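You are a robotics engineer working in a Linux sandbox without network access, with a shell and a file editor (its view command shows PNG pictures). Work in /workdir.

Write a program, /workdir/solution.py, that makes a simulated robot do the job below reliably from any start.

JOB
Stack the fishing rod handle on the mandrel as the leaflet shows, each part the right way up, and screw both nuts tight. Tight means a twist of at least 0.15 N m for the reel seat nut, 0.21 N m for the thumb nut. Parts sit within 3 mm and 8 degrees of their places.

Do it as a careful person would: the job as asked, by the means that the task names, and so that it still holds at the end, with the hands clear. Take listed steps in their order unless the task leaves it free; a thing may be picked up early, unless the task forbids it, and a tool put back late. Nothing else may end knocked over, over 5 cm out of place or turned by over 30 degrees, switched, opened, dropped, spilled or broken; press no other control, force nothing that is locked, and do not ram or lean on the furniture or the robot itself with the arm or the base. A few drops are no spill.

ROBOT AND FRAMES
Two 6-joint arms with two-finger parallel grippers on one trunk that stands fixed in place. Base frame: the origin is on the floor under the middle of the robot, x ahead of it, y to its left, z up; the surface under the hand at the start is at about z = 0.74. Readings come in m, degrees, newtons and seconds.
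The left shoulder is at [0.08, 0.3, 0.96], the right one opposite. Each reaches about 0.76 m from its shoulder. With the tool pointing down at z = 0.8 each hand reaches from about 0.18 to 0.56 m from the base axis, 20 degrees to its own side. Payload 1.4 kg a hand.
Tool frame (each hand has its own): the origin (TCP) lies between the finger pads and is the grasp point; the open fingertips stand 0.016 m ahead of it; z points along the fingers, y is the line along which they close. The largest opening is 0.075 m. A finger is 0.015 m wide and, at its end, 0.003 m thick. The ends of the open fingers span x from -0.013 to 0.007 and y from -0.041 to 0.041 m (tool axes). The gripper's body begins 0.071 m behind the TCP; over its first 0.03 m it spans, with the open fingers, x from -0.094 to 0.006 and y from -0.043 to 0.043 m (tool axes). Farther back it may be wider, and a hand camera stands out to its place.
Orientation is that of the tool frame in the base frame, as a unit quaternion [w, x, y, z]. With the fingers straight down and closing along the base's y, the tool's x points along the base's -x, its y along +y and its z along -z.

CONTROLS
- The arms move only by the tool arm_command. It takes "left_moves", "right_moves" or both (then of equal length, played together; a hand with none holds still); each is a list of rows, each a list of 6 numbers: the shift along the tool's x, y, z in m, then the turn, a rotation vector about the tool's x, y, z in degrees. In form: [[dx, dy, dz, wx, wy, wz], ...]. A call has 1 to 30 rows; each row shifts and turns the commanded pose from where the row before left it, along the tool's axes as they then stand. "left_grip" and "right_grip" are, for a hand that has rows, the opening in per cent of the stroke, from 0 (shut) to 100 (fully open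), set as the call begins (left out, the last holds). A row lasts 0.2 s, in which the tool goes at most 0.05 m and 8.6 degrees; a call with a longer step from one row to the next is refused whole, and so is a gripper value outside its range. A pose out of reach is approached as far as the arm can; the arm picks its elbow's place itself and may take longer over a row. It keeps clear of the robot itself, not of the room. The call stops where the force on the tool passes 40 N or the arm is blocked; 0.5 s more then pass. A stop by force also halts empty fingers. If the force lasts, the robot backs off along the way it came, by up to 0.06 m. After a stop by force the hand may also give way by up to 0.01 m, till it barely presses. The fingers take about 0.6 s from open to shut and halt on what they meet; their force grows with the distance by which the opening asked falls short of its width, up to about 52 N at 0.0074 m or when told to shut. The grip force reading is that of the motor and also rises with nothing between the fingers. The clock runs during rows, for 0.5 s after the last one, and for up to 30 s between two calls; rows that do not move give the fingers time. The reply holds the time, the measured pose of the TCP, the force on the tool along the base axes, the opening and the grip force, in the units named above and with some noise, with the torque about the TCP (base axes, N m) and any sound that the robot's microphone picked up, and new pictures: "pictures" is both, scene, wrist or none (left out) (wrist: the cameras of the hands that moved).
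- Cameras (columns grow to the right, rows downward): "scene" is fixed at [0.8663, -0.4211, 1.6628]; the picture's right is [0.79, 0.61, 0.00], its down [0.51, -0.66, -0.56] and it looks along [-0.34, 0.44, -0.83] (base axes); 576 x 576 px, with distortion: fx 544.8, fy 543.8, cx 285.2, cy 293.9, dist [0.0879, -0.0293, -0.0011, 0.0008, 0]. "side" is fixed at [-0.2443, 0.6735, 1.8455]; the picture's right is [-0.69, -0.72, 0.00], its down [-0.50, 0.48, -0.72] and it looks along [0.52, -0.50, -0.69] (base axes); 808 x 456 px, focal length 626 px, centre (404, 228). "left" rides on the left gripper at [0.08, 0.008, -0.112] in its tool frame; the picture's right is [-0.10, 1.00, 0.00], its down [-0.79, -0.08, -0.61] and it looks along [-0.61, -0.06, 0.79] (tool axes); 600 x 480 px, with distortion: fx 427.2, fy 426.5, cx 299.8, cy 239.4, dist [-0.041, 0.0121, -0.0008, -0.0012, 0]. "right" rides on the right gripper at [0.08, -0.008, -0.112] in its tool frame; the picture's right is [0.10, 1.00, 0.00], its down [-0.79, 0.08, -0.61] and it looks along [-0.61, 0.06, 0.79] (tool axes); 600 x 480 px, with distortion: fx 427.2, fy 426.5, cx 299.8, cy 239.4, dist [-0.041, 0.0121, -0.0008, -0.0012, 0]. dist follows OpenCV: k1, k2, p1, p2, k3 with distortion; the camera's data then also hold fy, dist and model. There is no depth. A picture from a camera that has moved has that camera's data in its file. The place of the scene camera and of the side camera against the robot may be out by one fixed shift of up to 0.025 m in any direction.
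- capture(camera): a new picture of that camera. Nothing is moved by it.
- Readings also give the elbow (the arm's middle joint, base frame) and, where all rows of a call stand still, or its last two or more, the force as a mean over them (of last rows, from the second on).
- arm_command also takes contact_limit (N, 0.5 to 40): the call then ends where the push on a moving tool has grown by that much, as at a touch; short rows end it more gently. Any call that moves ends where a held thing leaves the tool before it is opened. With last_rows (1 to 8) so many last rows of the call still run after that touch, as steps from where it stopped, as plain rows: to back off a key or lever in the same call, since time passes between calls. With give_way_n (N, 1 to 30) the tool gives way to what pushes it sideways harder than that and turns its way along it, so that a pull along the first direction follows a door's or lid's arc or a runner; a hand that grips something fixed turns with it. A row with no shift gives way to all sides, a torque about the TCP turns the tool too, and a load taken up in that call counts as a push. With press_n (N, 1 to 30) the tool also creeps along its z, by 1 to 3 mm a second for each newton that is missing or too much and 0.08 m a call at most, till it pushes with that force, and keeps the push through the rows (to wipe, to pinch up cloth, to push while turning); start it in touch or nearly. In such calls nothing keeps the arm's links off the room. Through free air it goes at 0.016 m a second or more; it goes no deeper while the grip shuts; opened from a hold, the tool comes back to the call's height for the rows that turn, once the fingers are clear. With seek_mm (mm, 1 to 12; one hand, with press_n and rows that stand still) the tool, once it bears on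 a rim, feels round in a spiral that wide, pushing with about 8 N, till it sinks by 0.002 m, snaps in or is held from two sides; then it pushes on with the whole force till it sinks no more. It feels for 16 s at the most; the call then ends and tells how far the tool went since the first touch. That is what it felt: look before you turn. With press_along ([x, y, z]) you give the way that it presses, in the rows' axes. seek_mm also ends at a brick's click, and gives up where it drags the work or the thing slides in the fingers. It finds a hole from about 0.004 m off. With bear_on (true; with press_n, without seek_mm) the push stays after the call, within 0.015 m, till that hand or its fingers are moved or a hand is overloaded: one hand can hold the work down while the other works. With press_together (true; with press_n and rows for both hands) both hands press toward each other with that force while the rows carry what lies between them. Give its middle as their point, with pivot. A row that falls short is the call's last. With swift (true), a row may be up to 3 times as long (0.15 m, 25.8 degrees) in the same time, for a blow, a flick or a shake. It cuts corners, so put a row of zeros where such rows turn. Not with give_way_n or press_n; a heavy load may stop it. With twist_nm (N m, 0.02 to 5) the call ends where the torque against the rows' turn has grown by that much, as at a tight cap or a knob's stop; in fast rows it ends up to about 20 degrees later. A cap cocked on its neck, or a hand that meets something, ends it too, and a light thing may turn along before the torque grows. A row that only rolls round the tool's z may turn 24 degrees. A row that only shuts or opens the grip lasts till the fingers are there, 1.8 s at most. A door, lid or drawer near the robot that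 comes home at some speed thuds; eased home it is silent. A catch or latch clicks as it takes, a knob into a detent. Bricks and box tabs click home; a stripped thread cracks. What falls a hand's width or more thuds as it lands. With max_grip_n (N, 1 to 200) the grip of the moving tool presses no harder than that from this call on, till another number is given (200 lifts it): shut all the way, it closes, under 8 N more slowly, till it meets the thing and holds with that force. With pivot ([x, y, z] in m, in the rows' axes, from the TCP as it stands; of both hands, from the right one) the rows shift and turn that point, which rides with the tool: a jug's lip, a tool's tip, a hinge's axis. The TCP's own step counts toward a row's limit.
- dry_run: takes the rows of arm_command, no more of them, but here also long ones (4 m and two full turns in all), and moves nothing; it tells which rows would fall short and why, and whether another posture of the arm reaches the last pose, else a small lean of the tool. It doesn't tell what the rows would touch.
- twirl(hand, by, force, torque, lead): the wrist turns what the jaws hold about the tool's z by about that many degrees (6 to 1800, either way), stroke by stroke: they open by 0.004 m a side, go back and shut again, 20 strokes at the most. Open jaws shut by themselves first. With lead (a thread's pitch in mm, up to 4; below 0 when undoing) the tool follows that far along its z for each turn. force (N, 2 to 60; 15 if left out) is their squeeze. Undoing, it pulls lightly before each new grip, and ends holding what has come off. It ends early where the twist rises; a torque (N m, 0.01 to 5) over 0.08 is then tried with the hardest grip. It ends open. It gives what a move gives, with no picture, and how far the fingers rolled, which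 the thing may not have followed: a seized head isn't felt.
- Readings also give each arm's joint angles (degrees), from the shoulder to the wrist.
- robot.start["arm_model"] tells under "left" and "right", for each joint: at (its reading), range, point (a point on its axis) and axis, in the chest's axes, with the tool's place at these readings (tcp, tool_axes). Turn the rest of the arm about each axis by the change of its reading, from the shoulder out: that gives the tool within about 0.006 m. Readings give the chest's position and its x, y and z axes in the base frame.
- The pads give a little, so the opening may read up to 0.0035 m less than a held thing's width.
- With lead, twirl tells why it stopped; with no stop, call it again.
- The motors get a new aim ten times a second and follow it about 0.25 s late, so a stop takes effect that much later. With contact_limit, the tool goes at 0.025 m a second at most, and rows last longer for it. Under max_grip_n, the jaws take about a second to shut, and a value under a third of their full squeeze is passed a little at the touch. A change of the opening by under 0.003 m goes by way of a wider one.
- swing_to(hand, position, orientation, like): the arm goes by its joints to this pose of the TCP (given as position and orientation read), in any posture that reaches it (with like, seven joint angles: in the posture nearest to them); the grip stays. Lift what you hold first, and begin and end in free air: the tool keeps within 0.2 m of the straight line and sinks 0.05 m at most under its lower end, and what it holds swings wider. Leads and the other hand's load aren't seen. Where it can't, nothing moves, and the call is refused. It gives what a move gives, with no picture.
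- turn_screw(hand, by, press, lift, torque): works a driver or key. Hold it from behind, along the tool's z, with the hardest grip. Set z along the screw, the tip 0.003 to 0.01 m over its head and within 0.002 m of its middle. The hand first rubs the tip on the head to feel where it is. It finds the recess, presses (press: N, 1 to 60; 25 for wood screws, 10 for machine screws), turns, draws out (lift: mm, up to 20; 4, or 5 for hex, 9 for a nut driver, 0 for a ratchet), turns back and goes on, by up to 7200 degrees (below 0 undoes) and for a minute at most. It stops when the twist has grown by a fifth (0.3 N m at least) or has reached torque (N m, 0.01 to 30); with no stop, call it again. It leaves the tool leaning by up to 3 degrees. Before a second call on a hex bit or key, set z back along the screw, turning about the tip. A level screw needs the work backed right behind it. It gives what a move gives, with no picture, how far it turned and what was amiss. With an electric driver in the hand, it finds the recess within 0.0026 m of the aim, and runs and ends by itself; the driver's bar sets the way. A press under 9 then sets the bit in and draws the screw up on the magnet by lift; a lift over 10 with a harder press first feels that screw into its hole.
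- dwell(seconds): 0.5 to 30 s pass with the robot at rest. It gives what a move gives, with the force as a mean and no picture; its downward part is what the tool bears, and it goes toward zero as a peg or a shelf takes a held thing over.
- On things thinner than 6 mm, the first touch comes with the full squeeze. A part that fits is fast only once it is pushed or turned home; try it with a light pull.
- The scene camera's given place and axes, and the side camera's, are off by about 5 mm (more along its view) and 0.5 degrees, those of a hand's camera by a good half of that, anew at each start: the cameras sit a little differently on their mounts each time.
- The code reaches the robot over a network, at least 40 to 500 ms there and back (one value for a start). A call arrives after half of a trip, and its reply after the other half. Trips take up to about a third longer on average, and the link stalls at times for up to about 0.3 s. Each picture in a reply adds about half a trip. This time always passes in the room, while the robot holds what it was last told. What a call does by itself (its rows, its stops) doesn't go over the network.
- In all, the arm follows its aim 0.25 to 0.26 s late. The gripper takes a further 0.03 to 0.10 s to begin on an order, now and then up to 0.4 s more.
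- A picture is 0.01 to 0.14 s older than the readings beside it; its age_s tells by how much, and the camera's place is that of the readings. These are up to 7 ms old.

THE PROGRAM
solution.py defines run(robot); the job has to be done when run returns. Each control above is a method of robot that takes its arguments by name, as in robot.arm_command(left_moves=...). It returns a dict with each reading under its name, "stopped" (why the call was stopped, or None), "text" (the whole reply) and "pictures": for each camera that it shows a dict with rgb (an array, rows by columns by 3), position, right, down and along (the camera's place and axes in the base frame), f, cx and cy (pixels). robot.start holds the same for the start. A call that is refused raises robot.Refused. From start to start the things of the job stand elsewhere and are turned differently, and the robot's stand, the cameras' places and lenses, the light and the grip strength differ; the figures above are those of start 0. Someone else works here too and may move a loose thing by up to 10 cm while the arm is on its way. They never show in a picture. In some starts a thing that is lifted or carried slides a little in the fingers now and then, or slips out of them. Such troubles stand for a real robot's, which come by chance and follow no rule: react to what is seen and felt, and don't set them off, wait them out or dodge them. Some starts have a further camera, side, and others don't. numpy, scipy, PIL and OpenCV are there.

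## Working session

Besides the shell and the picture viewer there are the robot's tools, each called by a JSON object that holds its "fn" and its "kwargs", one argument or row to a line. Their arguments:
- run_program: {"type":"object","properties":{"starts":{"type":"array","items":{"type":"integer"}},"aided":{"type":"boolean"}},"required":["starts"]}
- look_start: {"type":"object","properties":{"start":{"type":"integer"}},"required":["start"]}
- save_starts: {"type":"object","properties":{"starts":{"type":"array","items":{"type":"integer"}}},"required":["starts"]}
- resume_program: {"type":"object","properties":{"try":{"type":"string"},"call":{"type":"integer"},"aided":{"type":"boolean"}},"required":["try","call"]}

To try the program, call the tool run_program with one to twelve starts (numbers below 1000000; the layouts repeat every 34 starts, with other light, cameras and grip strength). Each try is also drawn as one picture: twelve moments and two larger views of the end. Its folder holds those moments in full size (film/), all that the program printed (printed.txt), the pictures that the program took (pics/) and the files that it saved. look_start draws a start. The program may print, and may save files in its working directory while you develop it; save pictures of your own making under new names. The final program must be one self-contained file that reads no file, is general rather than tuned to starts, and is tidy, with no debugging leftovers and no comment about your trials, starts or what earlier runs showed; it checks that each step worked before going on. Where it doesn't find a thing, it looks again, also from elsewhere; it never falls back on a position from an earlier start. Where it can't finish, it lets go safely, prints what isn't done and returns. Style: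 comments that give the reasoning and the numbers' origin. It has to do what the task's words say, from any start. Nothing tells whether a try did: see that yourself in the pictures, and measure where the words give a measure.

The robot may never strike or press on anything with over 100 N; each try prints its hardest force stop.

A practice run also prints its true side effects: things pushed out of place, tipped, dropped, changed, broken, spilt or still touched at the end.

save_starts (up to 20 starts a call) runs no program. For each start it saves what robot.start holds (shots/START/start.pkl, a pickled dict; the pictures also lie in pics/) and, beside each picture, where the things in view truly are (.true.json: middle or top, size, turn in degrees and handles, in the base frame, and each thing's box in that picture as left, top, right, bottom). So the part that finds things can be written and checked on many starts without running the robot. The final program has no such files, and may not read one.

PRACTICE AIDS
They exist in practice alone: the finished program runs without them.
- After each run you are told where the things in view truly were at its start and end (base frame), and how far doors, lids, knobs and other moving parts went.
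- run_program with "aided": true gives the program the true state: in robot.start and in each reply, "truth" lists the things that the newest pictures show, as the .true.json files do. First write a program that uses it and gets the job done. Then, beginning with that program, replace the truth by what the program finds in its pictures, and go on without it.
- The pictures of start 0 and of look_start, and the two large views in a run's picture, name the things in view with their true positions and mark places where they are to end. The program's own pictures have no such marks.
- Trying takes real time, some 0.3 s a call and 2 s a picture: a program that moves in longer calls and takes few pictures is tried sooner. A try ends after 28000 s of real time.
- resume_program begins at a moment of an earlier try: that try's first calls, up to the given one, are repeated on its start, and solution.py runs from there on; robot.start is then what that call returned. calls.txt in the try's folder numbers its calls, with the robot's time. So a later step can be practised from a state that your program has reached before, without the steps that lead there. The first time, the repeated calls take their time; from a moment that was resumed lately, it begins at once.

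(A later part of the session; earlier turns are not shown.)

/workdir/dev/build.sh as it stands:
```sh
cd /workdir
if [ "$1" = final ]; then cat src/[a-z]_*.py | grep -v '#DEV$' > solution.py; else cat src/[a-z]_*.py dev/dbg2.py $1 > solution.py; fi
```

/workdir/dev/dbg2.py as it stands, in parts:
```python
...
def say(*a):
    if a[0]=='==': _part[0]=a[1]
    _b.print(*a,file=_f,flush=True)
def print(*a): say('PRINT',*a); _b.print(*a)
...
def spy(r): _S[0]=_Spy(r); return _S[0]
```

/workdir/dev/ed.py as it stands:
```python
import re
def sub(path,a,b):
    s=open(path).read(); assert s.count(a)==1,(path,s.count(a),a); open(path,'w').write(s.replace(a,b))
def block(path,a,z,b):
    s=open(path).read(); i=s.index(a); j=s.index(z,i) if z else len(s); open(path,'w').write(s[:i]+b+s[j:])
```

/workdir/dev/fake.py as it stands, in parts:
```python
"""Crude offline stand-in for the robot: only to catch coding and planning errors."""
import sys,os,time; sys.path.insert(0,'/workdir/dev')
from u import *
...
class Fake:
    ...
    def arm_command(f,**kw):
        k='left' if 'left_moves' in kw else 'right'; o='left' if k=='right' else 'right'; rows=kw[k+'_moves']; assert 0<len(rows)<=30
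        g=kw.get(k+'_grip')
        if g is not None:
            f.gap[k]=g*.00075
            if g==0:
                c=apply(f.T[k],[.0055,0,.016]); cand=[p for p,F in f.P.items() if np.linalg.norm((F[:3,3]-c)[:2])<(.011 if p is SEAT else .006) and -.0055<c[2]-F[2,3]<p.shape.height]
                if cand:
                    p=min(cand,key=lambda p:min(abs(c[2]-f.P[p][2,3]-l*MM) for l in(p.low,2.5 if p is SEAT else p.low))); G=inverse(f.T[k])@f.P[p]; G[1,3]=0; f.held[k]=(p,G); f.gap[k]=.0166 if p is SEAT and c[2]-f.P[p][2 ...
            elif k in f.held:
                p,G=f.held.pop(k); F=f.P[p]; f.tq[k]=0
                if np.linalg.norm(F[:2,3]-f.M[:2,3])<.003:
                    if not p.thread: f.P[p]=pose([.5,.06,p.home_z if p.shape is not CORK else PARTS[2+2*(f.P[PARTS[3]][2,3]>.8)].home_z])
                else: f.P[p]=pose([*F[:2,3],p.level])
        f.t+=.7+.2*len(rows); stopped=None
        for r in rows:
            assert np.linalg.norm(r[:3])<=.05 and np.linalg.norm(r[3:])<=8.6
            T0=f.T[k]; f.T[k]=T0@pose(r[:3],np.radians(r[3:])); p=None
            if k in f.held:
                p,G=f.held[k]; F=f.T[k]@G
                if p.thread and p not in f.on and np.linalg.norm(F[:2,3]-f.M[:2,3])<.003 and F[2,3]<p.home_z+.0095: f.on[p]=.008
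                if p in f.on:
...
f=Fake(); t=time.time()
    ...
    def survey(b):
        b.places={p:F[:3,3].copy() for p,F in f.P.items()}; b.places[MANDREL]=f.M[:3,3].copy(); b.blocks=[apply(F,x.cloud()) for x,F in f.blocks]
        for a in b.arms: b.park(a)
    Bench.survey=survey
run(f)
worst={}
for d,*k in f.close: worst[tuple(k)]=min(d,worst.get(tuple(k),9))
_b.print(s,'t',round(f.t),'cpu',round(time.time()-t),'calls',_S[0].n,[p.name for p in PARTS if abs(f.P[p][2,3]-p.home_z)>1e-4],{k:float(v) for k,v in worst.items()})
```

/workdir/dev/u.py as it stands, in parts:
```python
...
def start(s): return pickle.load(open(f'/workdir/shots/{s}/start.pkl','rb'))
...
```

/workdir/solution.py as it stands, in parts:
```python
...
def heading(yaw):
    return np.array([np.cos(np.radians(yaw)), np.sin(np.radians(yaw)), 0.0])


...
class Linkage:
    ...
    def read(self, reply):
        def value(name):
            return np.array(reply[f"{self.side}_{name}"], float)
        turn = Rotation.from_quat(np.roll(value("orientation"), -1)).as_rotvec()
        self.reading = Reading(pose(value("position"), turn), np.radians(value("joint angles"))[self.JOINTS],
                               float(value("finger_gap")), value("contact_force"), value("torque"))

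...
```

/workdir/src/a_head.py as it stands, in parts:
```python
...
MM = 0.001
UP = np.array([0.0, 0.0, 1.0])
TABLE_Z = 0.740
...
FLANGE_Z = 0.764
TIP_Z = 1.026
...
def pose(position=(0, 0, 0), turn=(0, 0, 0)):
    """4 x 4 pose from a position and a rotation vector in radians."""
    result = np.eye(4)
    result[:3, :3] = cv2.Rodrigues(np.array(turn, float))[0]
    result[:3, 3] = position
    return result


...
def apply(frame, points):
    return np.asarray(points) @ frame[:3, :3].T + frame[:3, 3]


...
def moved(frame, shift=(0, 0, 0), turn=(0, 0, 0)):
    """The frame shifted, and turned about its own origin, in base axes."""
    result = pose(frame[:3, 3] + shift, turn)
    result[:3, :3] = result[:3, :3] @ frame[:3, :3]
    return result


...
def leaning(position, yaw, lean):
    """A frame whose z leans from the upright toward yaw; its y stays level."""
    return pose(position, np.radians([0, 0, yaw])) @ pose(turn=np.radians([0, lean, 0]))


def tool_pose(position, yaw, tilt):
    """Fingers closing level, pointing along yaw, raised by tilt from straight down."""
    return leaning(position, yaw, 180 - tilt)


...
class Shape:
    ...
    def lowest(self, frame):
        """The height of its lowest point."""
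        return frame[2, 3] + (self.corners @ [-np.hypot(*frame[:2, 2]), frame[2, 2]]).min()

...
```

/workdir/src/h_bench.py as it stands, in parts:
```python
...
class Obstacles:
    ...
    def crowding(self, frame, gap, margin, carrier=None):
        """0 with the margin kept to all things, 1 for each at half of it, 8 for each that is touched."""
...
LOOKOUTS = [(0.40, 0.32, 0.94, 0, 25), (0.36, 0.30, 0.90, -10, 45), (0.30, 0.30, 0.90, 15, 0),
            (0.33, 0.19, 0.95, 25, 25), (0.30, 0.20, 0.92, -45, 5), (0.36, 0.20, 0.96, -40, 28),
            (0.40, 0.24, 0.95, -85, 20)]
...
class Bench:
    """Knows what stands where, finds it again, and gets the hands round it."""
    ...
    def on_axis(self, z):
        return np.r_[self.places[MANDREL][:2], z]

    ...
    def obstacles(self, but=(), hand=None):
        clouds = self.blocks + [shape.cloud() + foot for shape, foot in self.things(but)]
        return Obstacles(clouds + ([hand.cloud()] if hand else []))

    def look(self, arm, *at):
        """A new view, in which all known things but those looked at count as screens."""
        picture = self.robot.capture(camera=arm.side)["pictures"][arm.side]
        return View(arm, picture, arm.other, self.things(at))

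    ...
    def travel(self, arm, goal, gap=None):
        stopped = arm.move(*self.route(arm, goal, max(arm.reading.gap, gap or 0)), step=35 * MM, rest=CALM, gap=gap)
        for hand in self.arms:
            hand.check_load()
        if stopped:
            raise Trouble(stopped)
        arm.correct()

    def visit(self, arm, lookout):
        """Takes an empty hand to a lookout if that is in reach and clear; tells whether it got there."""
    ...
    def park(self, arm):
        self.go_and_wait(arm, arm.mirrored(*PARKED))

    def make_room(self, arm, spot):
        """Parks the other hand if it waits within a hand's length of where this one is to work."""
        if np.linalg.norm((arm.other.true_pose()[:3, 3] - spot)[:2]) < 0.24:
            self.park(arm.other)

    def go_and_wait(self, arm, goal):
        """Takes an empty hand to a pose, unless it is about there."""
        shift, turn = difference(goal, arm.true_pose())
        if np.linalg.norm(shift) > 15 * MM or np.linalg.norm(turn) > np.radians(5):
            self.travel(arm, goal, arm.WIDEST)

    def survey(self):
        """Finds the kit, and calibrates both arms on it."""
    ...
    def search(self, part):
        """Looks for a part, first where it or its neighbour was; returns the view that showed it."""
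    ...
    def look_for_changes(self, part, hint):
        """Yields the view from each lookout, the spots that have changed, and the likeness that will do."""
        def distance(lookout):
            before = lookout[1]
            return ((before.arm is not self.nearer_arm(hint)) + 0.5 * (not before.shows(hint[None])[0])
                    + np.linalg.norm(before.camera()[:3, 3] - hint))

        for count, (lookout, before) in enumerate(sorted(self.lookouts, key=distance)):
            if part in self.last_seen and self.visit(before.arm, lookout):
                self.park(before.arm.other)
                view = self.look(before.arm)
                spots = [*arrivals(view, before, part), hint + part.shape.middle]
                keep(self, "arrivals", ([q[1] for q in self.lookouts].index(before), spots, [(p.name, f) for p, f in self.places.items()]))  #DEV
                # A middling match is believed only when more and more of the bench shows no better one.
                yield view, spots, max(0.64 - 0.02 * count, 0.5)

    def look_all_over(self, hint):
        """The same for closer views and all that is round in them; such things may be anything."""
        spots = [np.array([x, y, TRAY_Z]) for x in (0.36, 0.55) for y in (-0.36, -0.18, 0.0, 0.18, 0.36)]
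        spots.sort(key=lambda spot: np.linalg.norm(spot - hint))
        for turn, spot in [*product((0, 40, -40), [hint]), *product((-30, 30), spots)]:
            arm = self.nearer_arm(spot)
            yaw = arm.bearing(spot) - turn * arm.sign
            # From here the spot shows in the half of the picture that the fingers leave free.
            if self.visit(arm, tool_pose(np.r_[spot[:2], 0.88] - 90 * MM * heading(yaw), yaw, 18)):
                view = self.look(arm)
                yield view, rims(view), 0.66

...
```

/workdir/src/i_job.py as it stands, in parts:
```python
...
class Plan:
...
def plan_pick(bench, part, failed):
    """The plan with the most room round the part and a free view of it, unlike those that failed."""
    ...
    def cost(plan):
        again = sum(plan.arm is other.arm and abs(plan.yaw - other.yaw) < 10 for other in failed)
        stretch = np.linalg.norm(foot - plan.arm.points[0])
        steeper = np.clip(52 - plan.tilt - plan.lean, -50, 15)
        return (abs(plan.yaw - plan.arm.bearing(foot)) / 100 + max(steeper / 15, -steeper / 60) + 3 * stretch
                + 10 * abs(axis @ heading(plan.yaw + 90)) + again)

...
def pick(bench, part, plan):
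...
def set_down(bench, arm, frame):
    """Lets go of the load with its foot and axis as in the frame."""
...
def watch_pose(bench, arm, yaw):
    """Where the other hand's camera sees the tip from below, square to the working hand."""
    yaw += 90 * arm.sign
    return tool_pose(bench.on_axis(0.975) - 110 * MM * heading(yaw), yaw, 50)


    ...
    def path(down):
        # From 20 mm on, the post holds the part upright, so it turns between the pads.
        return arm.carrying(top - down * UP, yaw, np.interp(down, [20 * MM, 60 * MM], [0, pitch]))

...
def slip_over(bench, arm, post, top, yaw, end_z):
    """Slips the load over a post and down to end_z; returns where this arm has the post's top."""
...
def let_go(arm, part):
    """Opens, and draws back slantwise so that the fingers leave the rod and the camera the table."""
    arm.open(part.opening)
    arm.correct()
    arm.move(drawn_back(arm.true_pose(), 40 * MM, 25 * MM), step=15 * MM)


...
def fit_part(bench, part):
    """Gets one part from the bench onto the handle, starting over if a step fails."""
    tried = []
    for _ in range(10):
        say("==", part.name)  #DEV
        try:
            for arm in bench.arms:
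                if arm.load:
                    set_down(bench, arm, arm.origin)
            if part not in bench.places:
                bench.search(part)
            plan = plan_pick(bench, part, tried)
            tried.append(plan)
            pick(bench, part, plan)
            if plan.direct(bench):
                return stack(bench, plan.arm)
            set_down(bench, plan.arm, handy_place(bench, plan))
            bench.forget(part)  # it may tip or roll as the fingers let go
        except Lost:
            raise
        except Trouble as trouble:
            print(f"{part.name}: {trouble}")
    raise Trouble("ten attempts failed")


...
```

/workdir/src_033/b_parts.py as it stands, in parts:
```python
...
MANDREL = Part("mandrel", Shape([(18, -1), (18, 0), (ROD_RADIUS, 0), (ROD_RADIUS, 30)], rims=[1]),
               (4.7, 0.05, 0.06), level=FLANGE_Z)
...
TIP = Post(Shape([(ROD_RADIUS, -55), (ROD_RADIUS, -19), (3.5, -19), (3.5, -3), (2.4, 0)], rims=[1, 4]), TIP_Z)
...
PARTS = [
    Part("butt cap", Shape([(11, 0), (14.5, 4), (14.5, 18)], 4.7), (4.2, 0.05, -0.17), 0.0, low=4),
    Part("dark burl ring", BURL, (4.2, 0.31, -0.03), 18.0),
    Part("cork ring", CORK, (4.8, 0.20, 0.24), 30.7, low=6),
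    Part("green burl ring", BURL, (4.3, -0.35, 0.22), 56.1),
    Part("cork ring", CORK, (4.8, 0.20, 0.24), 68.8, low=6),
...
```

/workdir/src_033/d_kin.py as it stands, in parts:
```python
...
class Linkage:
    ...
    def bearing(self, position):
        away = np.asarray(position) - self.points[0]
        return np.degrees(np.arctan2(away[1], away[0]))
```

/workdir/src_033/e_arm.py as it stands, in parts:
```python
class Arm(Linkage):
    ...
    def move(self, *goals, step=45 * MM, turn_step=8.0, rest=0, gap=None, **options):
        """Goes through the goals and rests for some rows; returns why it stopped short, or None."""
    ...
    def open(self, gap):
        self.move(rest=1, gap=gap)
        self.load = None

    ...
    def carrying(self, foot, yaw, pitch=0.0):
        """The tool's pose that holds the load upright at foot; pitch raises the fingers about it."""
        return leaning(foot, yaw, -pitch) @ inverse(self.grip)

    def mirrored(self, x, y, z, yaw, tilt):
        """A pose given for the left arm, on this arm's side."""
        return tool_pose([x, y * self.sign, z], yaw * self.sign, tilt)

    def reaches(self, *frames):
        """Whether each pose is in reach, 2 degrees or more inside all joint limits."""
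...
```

```bash
cd /workdir; cat > /tmp/e.py <<'E'
import sys; sys.path.insert(0,'/workdir/dev')
from ed import *
H='/workdir/src/h_bench.py'
sub(H,'''        for count, (lookout, before) in enumerate(sorted(self.lookouts, key=distance)):
            if part in self.last_seen and self.visit(before.arm, lookout):
                self.park(before.arm.other)
''','''        for count, (lookout, before) in enumerate(sorted(self.lookouts, key=distance) * (part in self.last_seen)):
            self.park(before.arm.other)
            if self.visit(before.arm, lookout):
''')
sub('/workdir/dev/fake.py',"        for a in b.arms: b.park(a)\n","""        for a in b.arms: b.park(a)
        for a in b.arms:
            for l in LOOKOUTS: a.move(a.mirrored(*l)); b.lookouts.append((a.mirrored(*l),b.look(a)))
            b.park(a)
""")
sub('/workdir/dev/fake.py',"                else: f.P[p]=pose([*F[:2,3],p.level])","""                elif F[2,2]<.5:
                    m=apply(F,p.shape.middle); F=leaning(m,np.degrees(np.arctan2(F[1,2],F[0,2])),180 if F[2,2]<-.5 else 95)@pose(-p.shape.middle); f.P[p]=moved(F,(TABLE_Z-p.shape.lowest(F))*UP)
                else: f.P[p]=pose([*F[:2,3],p.level])""")
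sub('/workdir/dev/fake.py',"-.0055<c[2]-F[2,3]<p.shape.height]","-.0055<c[2]-F[2,3]<p.shape.height or F[2,2]<.5 and np.linalg.norm(apply(F,p.shape.middle)-c)<.02]")
E
python3 /tmp/e.py; cat > dev/x_flip.py <<'E'

def named(n): return [p for p in PARTS if n in p.name][0]
def toss(bench,part,rng):
    tried=[]
    for _ in range(3):
        try:
            if part not in bench.places: bench.search(part)
            tried.append(plan_pick(bench,part,tried)); arm=tried[-1].arm; pick(bench,part,tried[-1])
            for _ in range(600):
                s=np.array([rng.uniform(.36,.50),arm.sign*rng.uniform(-.05,.22),.87])
                T=tool_pose(s,arm.bearing(s)+arm.sign*rng.uniform(90,115),-rng.uniform(80,95))
                if arm.reaches(T,moved(T,.03*UP)) and bench.obstacles().crowding(T,part.opening,15*MM,arm)==0 and min(np.linalg.norm((s-q)[:2])-.04*(p is MANDREL) for p,q in bench.places.items())>.06: break
            else: say('R no spot'); set_down(bench,arm,arm.origin); return
            bench.make_room(arm,s); bench.travel(arm,moved(T,.03*UP)); arm.move(T,step=15*MM); arm.open(part.opening); arm.move(moved(T,.03*UP))
            return arm
        except Trouble as t:
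            say('R',t)
            for arm in bench.arms:
                if arm.load: set_down(bench,arm,arm.origin)
ZZ=[FLANGE_Z]
def stack(bench,arm):
    part=arm.load; top=bench.on_axis(TIP_Z); yaw=arm.bearing(top)
    bench.travel(arm,arm.carrying(top+20*MM*UP,yaw)); bench.go_and_wait(arm.other,watch_pose(bench,arm,yaw))
    slip_over(bench,arm,TIP,top,yaw,TIP_Z-(11 if part.thread else 20)*MM); let_go(arm,part); bench.places[part]=bench.on_axis(ZZ[0]); ZZ[0]+=part.shape.height
def run(robot):
    robot=spy(robot); bench=Bench(robot); bench.survey(); rng=np.random.RandomState(SEED+int(abs(robot.start['left_position'][0])*1e4+robot.start['right_position'][2]*1e4))
    for n in('butt','foregrip','check','hood','thumb'):
        part=named(n); say('==',part.name)
        try: toss(bench,part,rng); fit_part(bench,part)
        except Trouble as t: print(t)
SEED=1
E
sh dev/build.sh dev/x_flip.py; for s in 5 6; do (OMP_NUM_THREADS=1 timeout 550 python3 dev/fake.py $s > /tmp/f$s.txt 2>&1 &) ; done; sleep 100; while pgrep -f dev/fake.py >/dev/null && [ $SECONDS -lt 500 ]; do sleep 5; [ $(grep -l 'cpu\|Error' /tmp/f5.txt /tmp/f6.txt | wc -l) = 2 ] && break; done; tail -n 12 /tmp/f5.txt /tmp/f6.txt; grep -h '^==\|^plan\|^inspect\|^R' /tmp/fake5/out.txt | cut -c1-100
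```

```text
==> /tmp/f5.txt <==

==> /tmp/f6.txt <==
== butt cap
plan left -8 0 52 0 0.0
== butt cap
inspect 3 0.62 [412.4 165.1 745.3] [-0.  0. 10.] 736.3 []
plan left -21 0 49 0 0.0
== butt cap
inspect 3 0.61 [414.7 165.2 747.6] [-9.9 -1.3 -0.9] 732.4 []
inspect 3 0.62 [412.4 165.1 745.3] [-0.  0. 10.] 736.3 []
plan left -33 -12 49 0 0.0
== butt cap
inspect 3 0.6 [412.3 165.1 745.3] [-0.  0. 10.] 736.3 []
inspect 3 0.62 [412.4 165.1 745.3] [-0. -0. 10.] 736.2 []
plan left -9 12 49 0 0.0
== butt cap
inspect 3 0.6 [412.2 165.1 745.4] [-0.  0. 10.] 736.4 []
inspect 3 0.62 [412.4 165.1 745.3] [-0. -0. 10.] 736.3 []
plan left -45 -24 49 0 0.0
== butt cap
inspect 3 0.6 [412.3 165.1 745.4] [-0.  0. 10.] 736.3 []
inspect 3 0.62 [412.4 165.1 745.3] [-0. -0. 10.] 736.3 []
plan left 3 24 49 0 0.0
== butt cap
```

```bash
cd /workdir; pkill -f 'python3 dev/fake'; cut -c1-130 /tmp/fake5/out.txt | sed -n '14,75p'; grep -h '^==\|^plan\|^inspect\|^R\|PRINT' /tmp/fake6/out.txt | cut -c1-100
```

```text
  #12 cap t0/0 left 
  #13 arm t14/0 L3 [360. 200. 960.] F[0 0 0] Tz0 g75.0/0 
  #14 cap t0/0 left 
  #15 arm t16/0 L6 [400. 240. 950.] F[0 0 0] Tz0 g75.0/0 
  #16 cap t0/0 left 
travel left [0, 4] 3.0 [0.]
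  #17 arm t20/0 L14 [320.  340.  950.1] F[0 0 0] Tz0 g75.0/0 
  #18 arm t21/0 R2 [ 400. -320.  940.] F[0 0 0] Tz0 g75.0/0 
  #19 cap t0/0 right 
  #20 arm t22/0 R3 [ 360. -300.  900.] F[0 0 0] Tz0 g75.0/0 
  #21 cap t0/0 right 
  #22 arm t24/1 R7 [ 300. -300.  900.] F[0 0 0] Tz0 g75.0/0 
  #23 cap t0/1 right 
  #24 arm t26/1 R4 [ 330.1 -190.   950. ] F[0 0 0] Tz0 g75.0/0 
  #25 cap t0/1 right 
  #26 arm t28/1 R10 [ 300. -200.  920.] F[0 0 0] Tz0 g75.0/0 
  #27 cap t0/1 right 
  #28 arm t30/1 R3 [ 360. -200.  960.] F[0 0 0] Tz0 g75.0/0 
  #29 cap t0/1 right 
  #30 arm t32/1 R6 [ 400. -240.  950.] F[0 0 0] Tz0 g75.0/0 
  #31 cap t0/1 right 
travel right [0, 4] 3.0 [0.]
  #32 arm t35/1 R14 [ 320.  -340.   949.9] F[0 0 0] Tz0 g75.0/0 
== butt cap
plan left -8 0 52 0 0.0
travel left [0, 4] 2.4 [0.]
  #33 arm t37/1 L8 [403.4 249.1 829. ] F[0 0 0] Tz0 g45.0/0 
  #34 cap t0/1 left 
sight 0.98 0.01 [-2.9  0.6  2.1]
  #35 arm t39/1 L5 [429.3 245.3 785.1] F[0 0 0] Tz0 g45.0/0 
  #36 cap t0/1 left 
sight 0.87 0.0 [-1.3  0.2  0.3]
foot [437.5 244.1 749.1] [-0.5  0.1  0.1]
  #37 arm t40/1 L2 [428.9 245.3 771.3] F[0 0 0] Tz0 g45.0/0 
  #38 arm t41/1 L1 [428.9 245.3 767.3] F[0 0 0] Tz0 g45.0/0 
  #39 arm t42/1 L1 [428.9 245.3 767.3] F[0 0 0] Tz0 g29.0/0 
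  #40 arm t44/1 L6 [428.9 245.3 812.3] F[0 0 0] Tz0 g29.0/0 
travel left [0, 2, 6] 11.3 [0.  2.7]
  #41 arm t50/3 L30 [412.4 178.1 900. ] F[0 0 0] Tz0 g29.0/0 
  #42 arm t52/3 L3 [412.3 178.1 870. ] F[0 0 0] Tz0 g29.0/0 
  #43 arm t53/3 L1 [412.3 178.1 870. ] F[0 0 0] Tz0 g45.0/0 
  #44 arm t54/3 L1 [412.4 178.1 900. ] F[0 0 0] Tz0 g45.0/0 
== butt cap
travel left [0, 5, 4] 10.1 [2.7 0. ]
  #45 arm t60/4 L27 [360. 300. 900.] F[0 0 0] Tz0 g75.0/0 
  #46 cap t0/4 left 
search butt cap 0.33 [406.5 170.4 754.3]
travel left [0, 6] 2.8 [0.]
  #47 arm t63/5 L13 [400. 240. 950.] F[0 0 0] Tz0 g75.0/0 
  #48 cap t0/5 left 
search butt cap 0.81 [412.3 169.  755. ]
travel left [0, 4] 3.5 [0.1]
  #49 arm t67/6 L16 [378.4 160.1 860. ] F[0 0 0] Tz0 g75.0/0 
  #50 cap t0/6 left 
travel left [0, 6] 2.5 [0.1]
  #51 arm t70/6 L12 [392.3 197.8 860. ] F[0 0 0] Tz0 g75.0/0 
  #52 cap t0/6 left 
inspect 3 0.62 [412.4 165.1 745.3] [-0.  0. 10.] 736.3 []
travel left [0, 6] 2.0 [0.]
  #53 arm t73/14 L11 [400. 320. 940.] F[0 0 0] Tz0 g75.0/0 
  #54 cap t0/14 left 
plan left -21 0 49 0 0.0
== butt cap
plan left -5 0 52 0 0.0
== butt cap
inspect 3 0.65 [459.4 139.6 745.5] [-0. -0. 10.] 736.5 []
plan left -64 -42 49 0 0.36
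PRINT butt cap: it isn't where it was
== butt cap
inspect 3 0.65 [459.4 139.6 745.5] [-0. -0. 10.] 736.5 []
plan left -76 -54 46 0 0.15
PRINT butt cap: it isn't where it was
== butt cap
inspect 3 0.64 [459.4 139.6 745.5] [-0.  0. 10.] 736.5 []
plan left -88 -66 40 0 0.21
== tapered foregrip
plan left -10 -12 40 0 1.18
== tapered foregrip
inspect 3 0.67 [362.  109.2 755.1] [  0.  -0. -10.] 740.1 []
plan left -32 0 55 -180 18.13
== tapered foregrip
inspect 3 0.75 [386.7 273.7 752.6] [ 4.6  8.8 -1. ] 740.7 []
plan left 65 72 -10 96 0.1
== winding check
plan right 7 -6 49 0 0.0
== winding check
inspect 3 0.73 [405.7  -8.5 746.6] [-2.1 -9.7 -0.7] 737.4 []
plan left -101 -60 -10 94 0.0
PRINT winding check: it sits askew in the fingers
== winding check
plan left -101 -60 -10 94 0.0
PRINT winding check: it sits askew in the fingers
== winding check
plan left -101 -60 -10 94 0.0
PRINT winding check: it sits askew in the fingers
== winding check
plan left -101 -60 -10 94 0.0
PRINT winding check: it sits askew in the fingers
== winding check
plan left -101 -60 -10 94 0.0
PRINT winding check: it sits askew in the fingers
== winding check
plan right 77 36 49 -94 4.11
PRINT winding check: it isn't where it was
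== winding check
inspect 3 0.72 [406.2  -8.5 746.7] [-2.3 -9.7 -0.5] 737.5 []
plan right 76 36 49 -93 4.07
PRINT winding check: it isn't where it was
== winding check
```

```bash
cd /workdir; cat > /tmp/e.py <<'E'
import sys; sys.path.insert(0,'/workdir/dev')
from ed import *
sub('/workdir/src/i_job.py',"heading(plan.yaw + 90)) + again)","heading(plan.yaw + 90)) + 2 * again)")
E
python3 /tmp/e.py; sh dev/build.sh dev/x_flip.py; sed -i 's/    for _ in range(10):/    for _ in range(6):/; s/\*product((-30, 30), spots)\]/]/' solution.py; python3 -c "import ast;ast.parse(open('solution.py').read())"
```

```text
(no output)
```

{"fn": "run_program", "kwargs": {
  "starts": [27,29,31,26],
  "aided": true
}}

```text
start 27: the program crashed; ended at 175 s after 73 calls; force stops 0; side effects: none; picture: runs/034_start27/film.png
truly, at the start (base frame, m): butt cap middle [0.558, 0.231, 0.758], turned -68.0 degrees; dark burl ring middle [0.593, 0.385, 0.755], turned -68.0 degrees; cork ring middle [0.534, 0.291, 0.762], turned -68.0 degrees; green burl ring middle [0.642, 0.264, 0.755], turned -68.0 degrees; cork ring middle [0.51, 0.351, 0.762], turned -68.0 degrees; red burl ring middle [0.618, 0.325, 0.755], turned -68.0 degrees; trim ring middle [0.374, -0.205, 0.753], turned -96.0 degrees; reel seat middle [0.458, -0.278, 0.793], turned -96.0 degrees; wooden insert middle [0.375, 0.147, 0.759], turned -96.0 degrees; sliding hood middle [0.368, -0.269, 0.755], turned -96.0 degrees; cushion ring middle [0.437, -0.145, 0.759], turned -96.0 degrees; tapered foregrip middle [0.576, 0.308, 0.764], turned -68.0 degrees; winding check middle [0.419, -0.209, 0.753], turned -96.0 degrees; clamp washer middle [0.381, -0.14, 0.758], turned -96.0 degrees;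 reel seat nut middle [0.467, -0.213, 0.754], turned -96.0 degrees; thumb nut middle [0.363, -0.038, 0.747], turned -91.0 degrees
truly, at the end (base frame, m): butt cap middle [0.558, 0.231, 0.758], turned -68.0 degrees; dark burl ring middle [0.593, 0.385, 0.755], turned -68.0 degrees; cork ring middle [0.534, 0.291, 0.762], turned -68.0 degrees; green burl ring middle [0.642, 0.264, 0.755], turned -68.0 degrees; cork ring middle [0.51, 0.351, 0.762], turned -68.0 degrees; red burl ring middle [0.618, 0.325, 0.755], turned -68.0 degrees; trim ring middle [0.374, -0.205, 0.753], turned -96.0 degrees; reel seat middle [0.458, -0.278, 0.793], turned -96.0 degrees; wooden insert middle [0.375, 0.147, 0.759], turned -96.0 degrees; sliding hood middle [0.368, -0.269, 0.755], turned -96.0 degrees; cushion ring middle [0.437, -0.145, 0.759], turned -96.0 degrees; tapered foregrip middle [0.576, 0.308, 0.764], turned -68.0 degrees; winding check middle [0.419, -0.209, 0.753], turned -96.0 degrees; clamp washer middle [0.381, -0.14, 0.758], turned -96.0 degrees; reel seat nut middle [0.467, -0.213, 0.754], turned -96.0 degrees; thumb nut middle [0.363, -0.038, 0.747], turned -91.0 degrees
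Traceback (most recent call last):
  File "solution.py", line 1875, in run
    robot=spy(robot); bench=Bench(robot); bench.survey(); rng=np.random.RandomState(SEED+int(abs(robot.start['left_position'][0])*1e4+robot.start['right_position'][2]*1e4))
                                          ~~~~~~~~~~~~^^
  File "solution.py", line 1157, in survey
    views.append(self.search(part))
                 ~~~~~~~~~~~^^^^^^
  File "solution.py", line 1198, in search
    raise Lost(f"no {part.name} is in sight")
<run_path>.Lost: no red burl ring is in sight

start 29: the program crashed; ended at 129 s after 63 calls; force stops 0; side effects: none; picture: runs/034_start29/film.png
truly, at the start (base frame, m): butt cap middle [0.54, 0.25, 0.758], turned -91.0 degrees; dark burl ring middle [0.633, 0.378, 0.755], turned -91.0 degrees; cork ring middle [0.542, 0.315, 0.762], turned -91.0 degrees; green burl ring middle [0.63, 0.248, 0.755], turned -91.0 degrees; cork ring middle [0.543, 0.38, 0.762], turned -91.0 degrees; red burl ring middle [0.632, 0.313, 0.755], turned -91.0 degrees; trim ring middle [0.398, -0.2, 0.753], turned -90.0 degrees; reel seat middle [0.488, -0.264, 0.793], turned -90.0 degrees; wooden insert middle [0.444, 0.2, 0.759], turned -104.0 degrees; sliding hood middle [0.398, -0.265, 0.755], turned -90.0 degrees; cushion ring middle [0.455, -0.134, 0.759], turned -90.0 degrees; tapered foregrip middle [0.587, 0.314, 0.764], turned -91.0 degrees; winding check middle [0.443, -0.199, 0.753], turned -90.0 degrees; clamp washer middle [0.398, -0.135, 0.758], turned -90.0 degrees; reel seat nut middle [0.491, -0.199, 0.754], turned -90.0 degrees; thumb nut middle [0.466, -0.036, 0.747], turned -76.0 degrees
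truly, at the end (base frame, m): butt cap middle [0.54, 0.25, 0.758], turned -91.0 degrees; dark burl ring middle [0.633, 0.378, 0.755], turned -91.0 degrees; cork ring middle [0.542, 0.315, 0.762], turned -91.0 degrees; green burl ring middle [0.63, 0.248, 0.755], turned -91.0 degrees; cork ring middle [0.543, 0.38, 0.762], turned -91.0 degrees; red burl ring middle [0.632, 0.313, 0.755], turned -91.0 degrees; trim ring middle [0.398, -0.2, 0.753], turned -90.0 degrees; reel seat middle [0.488, -0.264, 0.793], turned -90.0 degrees; wooden insert middle [0.444, 0.2, 0.759], turned -104.0 degrees; sliding hood middle [0.398, -0.265, 0.755], turned -90.0 degrees; cushion ring middle [0.455, -0.134, 0.759], turned -90.0 degrees; tapered foregrip middle [0.587, 0.314, 0.764], turned -91.0 degrees; winding check middle [0.443, -0.199, 0.753], turned -90.0 degrees; clamp washer middle [0.398, -0.135, 0.758], turned -90.0 degrees; reel seat nut middle [0.491, -0.199, 0.754], turned -90.0 degrees; thumb nut middle [0.466, -0.036, 0.747], turned -76.0 degrees
Traceback (most recent call last):
  File "solution.py", line 1875, in run
    robot=spy(robot); bench=Bench(robot); bench.survey(); rng=np.random.RandomState(SEED+int(abs(robot.start['left_position'][0])*1e4+robot.start['right_position'][2]*1e4))
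                                          ~~~~~~~~~~~~^^
  File "solution.py", line 1157, in survey
    views.append(self.search(part))
                 ~~~~~~~~~~~^^^^^^
  File "solution.py", line 1198, in search
    raise Lost(f"no {part.name} is in sight")
<run_path>.Lost: no red burl ring is in sight

start 31: the program ran to its end; ended at 746 s after 361 calls; force stops 0; side effects: none; picture: runs/034_start31/film.png
truly, at the start (base frame, m): butt cap middle [0.375, 0.295, 0.758], turned -114.0 degrees; dark burl ring middle [0.511, 0.376, 0.755], turned -114.0 degrees; cork ring middle [0.402, 0.355, 0.762], turned -114.0 degrees; green burl ring middle [0.457, 0.258, 0.755], turned -114.0 degrees; cork ring middle [0.429, 0.414, 0.762], turned -114.0 degrees; red burl ring middle [0.484, 0.317, 0.755], turned -114.0 degrees; trim ring middle [0.384, -0.197, 0.753], turned -108.0 degrees; reel seat middle [0.45, -0.286, 0.793], turned -108.0 degrees; wooden insert middle [0.437, 0.167, 0.759], turned -95.0 degrees; sliding hood middle [0.364, -0.259, 0.755], turned -108.0 degrees; cushion ring middle [0.458, -0.152, 0.759], turned -108.0 degrees; tapered foregrip middle [0.443, 0.336, 0.764], turned -114.0 degrees; winding check middle [0.427, -0.21, 0.753], turned -108.0 degrees; clamp washer middle [0.403, -0.135, 0.758], turned -108.0 degrees; reel seat nut middle [0.472, -0.225, 0.754], turned -108.0 degrees; thumb nut middle [0.402, -0.028, 0.747], turned -106.0 degrees
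truly, at the end (base frame, m): butt cap middle [0.499, 0.06, 0.773], turned -90.0 degrees; dark burl ring middle [0.511, 0.377, 0.755], turned -114.0 degrees; cork ring middle [0.402, 0.355, 0.762], turned -114.0 degrees; green burl ring middle [0.457, 0.258, 0.755], turned -114.0 degrees; cork ring middle [0.429, 0.414, 0.762], turned -114.0 degrees; red burl ring middle [0.484, 0.317, 0.755], turned -114.0 degrees; trim ring middle [0.383, -0.197, 0.753], turned -107.0 degrees; reel seat middle [0.45, -0.286, 0.793], turned -107.0 degrees; wooden insert middle [0.437, 0.167, 0.759], turned -95.0 degrees; sliding hood middle [0.501, 0.062, 0.817], turned -89.0 degrees; cushion ring middle [0.457, -0.152, 0.759], turned -107.0 degrees; tapered foregrip middle [0.499, 0.06, 0.797], turned -54.0 degrees; winding check middle [0.5, 0.061, 0.816], turned -129.0 degrees; clamp washer middle [0.403, -0.135, 0.758], turned -107.0 degrees; reel seat nut middle [0.472, -0.225, 0.754], turned -107.0 degrees; thumb nut middle [0.5, 0.06, 1.022], turned 114.0 degrees
butt cap: it is upside down
butt cap: it is upside down
butt cap: it is the other way round

start 26: the program ran to its end; ended at 1525 s after 624 calls; force stops 1, the hardest at 41 N; side effects: none; picture: runs/034_start26/film.png
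truly, at the start (base frame, m): butt cap middle [0.452, 0.242, 0.758], turned -95.0 degrees; dark burl ring middle [0.554, 0.363, 0.755], turned -95.0 degrees; cork ring middle [0.458, 0.307, 0.762], turned -95.0 degrees; green burl ring middle [0.542, 0.233, 0.755], turned -95.0 degrees; cork ring middle [0.464, 0.371, 0.762], turned -95.0 degrees; red burl ring middle [0.548, 0.298, 0.755], turned -95.0 degrees; trim ring middle [0.44, -0.221, 0.753], turned -88.0 degrees; reel seat middle [0.532, -0.283, 0.793], turned -88.0 degrees; wooden insert middle [0.401, 0.067, 0.759], turned -88.0 degrees; sliding hood middle [0.442, -0.286, 0.755], turned -88.0 degrees; cushion ring middle [0.495, -0.154, 0.759], turned -88.0 degrees; tapered foregrip middle [0.503, 0.302, 0.764], turned -95.0 degrees; winding check middle [0.485, -0.219, 0.753], turned -88.0 degrees; clamp washer middle [0.438, -0.156, 0.758], turned -88.0 degrees; reel seat nut middle [0.533, -0.218, 0.754], turned -88.0 degrees; thumb nut middle [0.538, -0.041, 0.747], turned -84.0 degrees
truly, at the end (base frame, m): butt cap middle [0.5, 0.06, 0.773], turned 177.0 degrees; dark burl ring middle [0.554, 0.362, 0.755], turned -95.0 degrees; cork ring middle [0.452, 0.304, 0.762], turned -95.0 degrees; green burl ring middle [0.541, 0.233, 0.755], turned -95.0 degrees; cork ring middle [0.464, 0.371, 0.762], turned -95.0 degrees; red burl ring middle [0.548, 0.298, 0.755], turned -95.0 degrees; trim ring middle [0.44, -0.221, 0.753], turned -88.0 degrees; reel seat middle [0.532, -0.283, 0.793], turned -88.0 degrees; wooden insert middle [0.394, 0.062, 0.759], turned -85.0 degrees; sliding hood middle [0.5, 0.06, 0.789], turned 161.0 degrees; cushion ring middle [0.495, -0.154, 0.759], turned -88.0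 degrees; tapered foregrip middle [0.437, 0.053, 0.751], turned -17.0 degrees; clamp washer middle [0.438, -0.156, 0.758], turned -88.0 degrees; reel seat nut middle [0.533, -0.218, 0.754], turned -88.0 degrees; thumb nut middle [0.5, 0.06, 1.022], turned -65.0 degrees; ring board middle [0.503, 0.302, 0.744], turned -95.0 degrees
butt cap: it is the other way round
butt cap: it is the other way round
tapered foregrip: the fingers don't get down round it
tapered foregrip: the fingers don't get down round it
tapered foregrip: the fingers don't get down round it
tapered foregrip: the fingers didn't close on it
tapered foregrip: there is no free way within reach
tapered foregrip: there is no free way within reach
ten attempts failed
winding check: it left the fingers
winding check: it isn't where it was
winding check: it isn't where it was
winding check: it isn't where it was
winding check: it isn't where it was
winding check: it isn't where it was
ten attempts failed
```

```bash
cd /workdir; for r in 034_start27 033_start27 034_start29 033_start29; do echo $r; awk '/^missing/{f=1} /^==/{exit} f' runs/$r/out.txt | grep '^missing\|^search\|^inspect\|arm t' | cut -c1-90 | sed 's/ F\[.*//'; done; grep -h '^missing' runs/0{22,33}*/out.txt | sort | uniq -c
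```

```text
034_start27
missing ['red burl ring']
  #34 arm t78/274 L12 [467.7 121.9 871.7]
  #36 arm t81/278 L8 [ 470.2  123.6 1036.6]
  #38 arm t84/282 L8 [ 436.3   93.3 1040.8]
  #40 arm t87/286 L8 [ 428.    49.4 1041.9]
  #42 arm t90/291 L8 [428.7  52.1 869.9]
  #44 arm t94/296 L13 [320.7 340.3 948.2]
  #45 arm t98/299 R14 [483.5  -7.9 864.5]
  #47 arm t101/304 R8 [ 481.4   -8.5 1035.7]
  #49 arm t104/308 R8 [ 446.3   12.4 1034.1]
  #51 arm t107/312 R8 [ 432.1   51.3 1039.7]
  #53 arm t110/316 R8 [431.6  51.3 869.4]
  #55 arm t114/321 R15 [ 319.7 -339.5  942.8]
  #56 arm t117/326 R7 [ 285.9 -232.2  879.2]
search red burl ring 0.23 [ 454.4 -276.9  758. ]
search red burl ring 0.66 [436.4  72.2 761. ]
  #58 arm t124/335 L14 [400.2  82.7 861.9]
  #60 arm t127/339 L10 [396.3 169.1 858.5]
inspect 3 0.42 [456.3  84.  747.2] [6.6 0.  7.5] 733.2 [([0.618, 0.325, 0.755], -68.0, 0)]
  #62 arm t140/361 R9 [ 322.  -282.3  877.1]
search red burl ring 0.39 [ 449.8 -278.2  759.6]
search red burl ring 0.2 [ 643.4 -167.9  757.7]
search red burl ring 0.56 [510.3 -15.7 759.6]
  #64 arm t147/372 R13 [ 291.  -173.   877.7]
search red burl ring 0.47 [ 450.1 -271.6  754.4]
search red burl ring 0.57 [ 616.9 -244.7  761.5]
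search red burl ring 0.6 [ 641.7 -258.2  760.2]
search red burl ring 0.57 [ 617.7 -244.9  761.2]
  #66 arm t156/385 R16 [ 612.8 -280.5  858.4]
  #68 arm t159/390 R12 [ 612.6 -241.6  859.5]
inspect 3 0.33 [ 623.4 -251.4  769.1] [ 6.8 -0.5  7.3] 754.9 [([0.618, 0.325, 0.755], -68.
  #70 arm t172/409 R12 [ 592.  -268.4  856.8]
  #72 arm t175/414 R12 [ 587.7 -229.4  859.5]
inspect 3 0.45 [ 624.  -250.9  769.7] [6.5 0.  7.6] 755.7 [([0.618, 0.325, 0.755], -68.0, 
033_start27
missing ['red burl ring']
  #33 arm t77/516 L12 [468.7 124.  870.4]
  #35 arm t80/519 L8 [ 469.2  122.1 1036.3]
  #37 arm t83/523 L8 [ 437.1   93.  1041. ]
  #39 arm t86/527 L8 [ 427.8   50.9 1042. ]
  #41 arm t89/530 L8 [426.5  49.3 871.8]
  #43 arm t92/534 L13 [318.4 341.6 948. ]
  #44 arm t96/537 R14 [483.3  -9.3 864.5]
  #46 arm t99/541 R8 [ 482.9   -8.4 1036.9]
  #48 arm t102/545 R8 [ 446.    15.3 1033. ]
  #50 arm t105/549 R8 [ 431.6   51.8 1036.8]
  #52 arm t108/552 R8 [431.6  50.  868.2]
  #54 arm t112/557 R15 [ 320.4 -340.2  947.8]
  #55 arm t115/561 R7 [ 286.3 -233.   877.3]
  #57 arm t119/568 R9 [ 323.3 -281.3  877.8]
  #59 arm t125/580 R13 [ 290.4 -172.6  878.1]
search red burl ring 0.59 [ 642.5 -258.7  760.3]
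search red burl ring 0.57 [ 618.  -245.2  761.6]
  #61 arm t134/593 R16 [ 614.9 -281.2  857. ]
  #63 arm t137/597 R12 [ 612.8 -243.7  859.7]
inspect 3 0.33 [ 622.3 -245.6  759.7] [ 1.9  9.7 -1.3] 744.9 []
  #65 arm t148/617 R12 [ 592.8 -268.7  858. ]
  #67 arm t152/621 R12 [ 587.9 -228.7  859.1]
inspect 3 0.32 [ 621.5 -245.8  760. ] [-1.8 -9.8  1.2] 745.3 []
  #69 arm t163/647 R13 [ 276.1 -216.4  877.5]
search red burl ring 0.57 [370.  134.4 756. ]
  #71 arm t170/658 L10 [332.8 129.4 860.2]
  #73 arm t174/662 L12 [357.7 164.7 861.4]
inspect 3 0.28 [375.5 145.9 767.7] [-8.9  4.6  0.1] 753.7 []
  #75 arm t182/682 R8 [ 268.8 -343.5  876.6]
  #77 arm t186/686 R10 [ 464.1 -202.   877.5]
search red burl ring 0.59 [516.7 -10.  759.3]
search red burl ring 0.59 [ 619.3 -260.   759.3]
inspect 1 0.51 [516.9  -8.3 757.8] [0.  6.5 7.6] 743.8 []
  #79 arm t194/702 R8 [ 592.8 -283.6  858.5]
  #81 arm t198/706 R12 [ 589.5 -243.   857.7]
inspect 3 0.3 [ 616.1 -252.7  764.9] [-0.9  9.9  0.9] 750.3 []
  #83 arm t207/720 L11 [323.2 343.2 948.4]
  #84 arm t211/723 R13 [300.5 -67.1 873.8]
search red burl ring 0.84 [621.3 330.9 751.7]
  #86 arm t218/735 L12 [592.6 310.4 862. ]
  #88 arm t222/739 L12 [593.2 351.8 862. ]
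inspect 3 0.81 [618.6 322.8 754.7] [ 0. -0. 10.] 748.3 []
034_start29
missing ['red burl ring']
  #34 arm t74/267 L12 [465.7 125.1 860.1]
  #36 arm t76/271 L8 [ 472.   123.8 1031.8]
  #38 arm t79/274 L8 [ 438.    97.9 1030.6]
  #40 arm t82/279 L8 [ 429.6   60.7 1034. ]
  #42 arm t84/282 L8 [428.2  59.1 863.6]
  #44 arm t88/288 L12 [316.7 338.9 942.7]
  #45 arm t91/291 R14 [477.6 -12.  868.7]
  #47 arm t94/296 R8 [ 479.8  -10.6 1037.7]
  #49 arm t96/300 R8 [ 446.9   14.2 1035.1]
  #51 arm t99/305 R8 [ 432.5   54.7 1034.3]
  #53 arm t102/309 R8 [429.   50.9 864.3]
  #55 arm t106/314 R15 [ 324.3 -340.4  951. ]
  #56 arm t109/318 R7 [ 305.6 -226.1  880.6]
  #58 arm t112/323 R8 [ 345.4 -276.6  877.6]
search red burl ring 0.36 [ 492.1 -257.6  747.4]
search red burl ring 0.56 [505.9 -26.8 765.2]
search red burl ring 0.51 [455.3 -27.5 764.3]
  #60 arm t119/335 R11 [504.6 -68.  860.2]
inspect 2 0.44 [526.9   1.7 750.3] [0.5 5.5 8.4] 737.4 [([0.632, 0.313, 0.755], -91.0, 0)]
  #62 arm t129/351 R18 [ 315.4 -164.8  876.6]
search red burl ring 0.43 [ 498.  -269.7  746. ]
search red burl ring 0.44 [ 498.7 -269.9  745.5]
033_start29
missing ['red burl ring']
  #33 arm t73/517 L12 [467.9 124.8 861.3]
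  #35 arm t76/521 L8 [ 467.4  124.4 1028.4]
  #37 arm t78/524 L8 [ 437.4   97.9 1031. ]
  #39 arm t81/528 L8 [ 429.    58.4 1033.2]
  #41 arm t84/531 L8 [428.1  62.4 865.2]
  #43 arm t87/535 L12 [316.5 338.7 940.8]
  #44 arm t90/538 R14 [479.2 -12.3 866.3]
  #46 arm t93/542 R8 [ 483.4  -12.  1035.4]
  #48 arm t96/546 R8 [ 447.4   13.7 1036.3]
  #50 arm t98/551 R8 [ 433.8   53.5 1036.3]
  #52 arm t101/554 R8 [432.8  51.9 863.5]
  #54 arm t105/558 R15 [ 322.2 -338.6  949.2]
  #55 arm t108/562 R7 [ 307.8 -226.8  879.4]
  #57 arm t112/569 R8 [ 345.4 -277.9  879.2]
  #59 arm t119/585 R13 [ 314.5 -165.1  877.1]
  #61 arm t123/592 R9 [ 276.8 -214.4  880.1]
search red burl ring 0.59 [497.8 -16.  760. ]
  #63 arm t130/605 R13 [501.1 -54.8 859.5]
inspect 2 0.53 [483.5 -15.2 764.9] [0.1 6.1 7.9] 751.3 []
  #65 arm t137/622 R14 [ 464.2 -201.4  876.7]
search red burl ring 0.61 [ 733.2 -366.9  759.3]
inspect 1 0.6 [ 734.9 -367.5  758.4] [4.7 0.5 8.8] 746.2 []
  #67 arm t148/649 R10 [ 274.3 -343.   879.7]
  #69 arm t151/654 R11 [296.7 -65.7 880.6]
search red burl ring 0.76 [633.4 317.8 751.2]
search red burl ring 0.56 [437.3 185.8 758.1]
  #71 arm t160/670 L12 [600.8 296.5 854.3]
  #73 arm t164/674 L12 [603.8 335.  853.3]
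inspect 3 0.79 [633.6 310.  753.5] [ 0. -0. 10.] 747.2 []
      8 missing ['red burl ring']
     14 missing []
```

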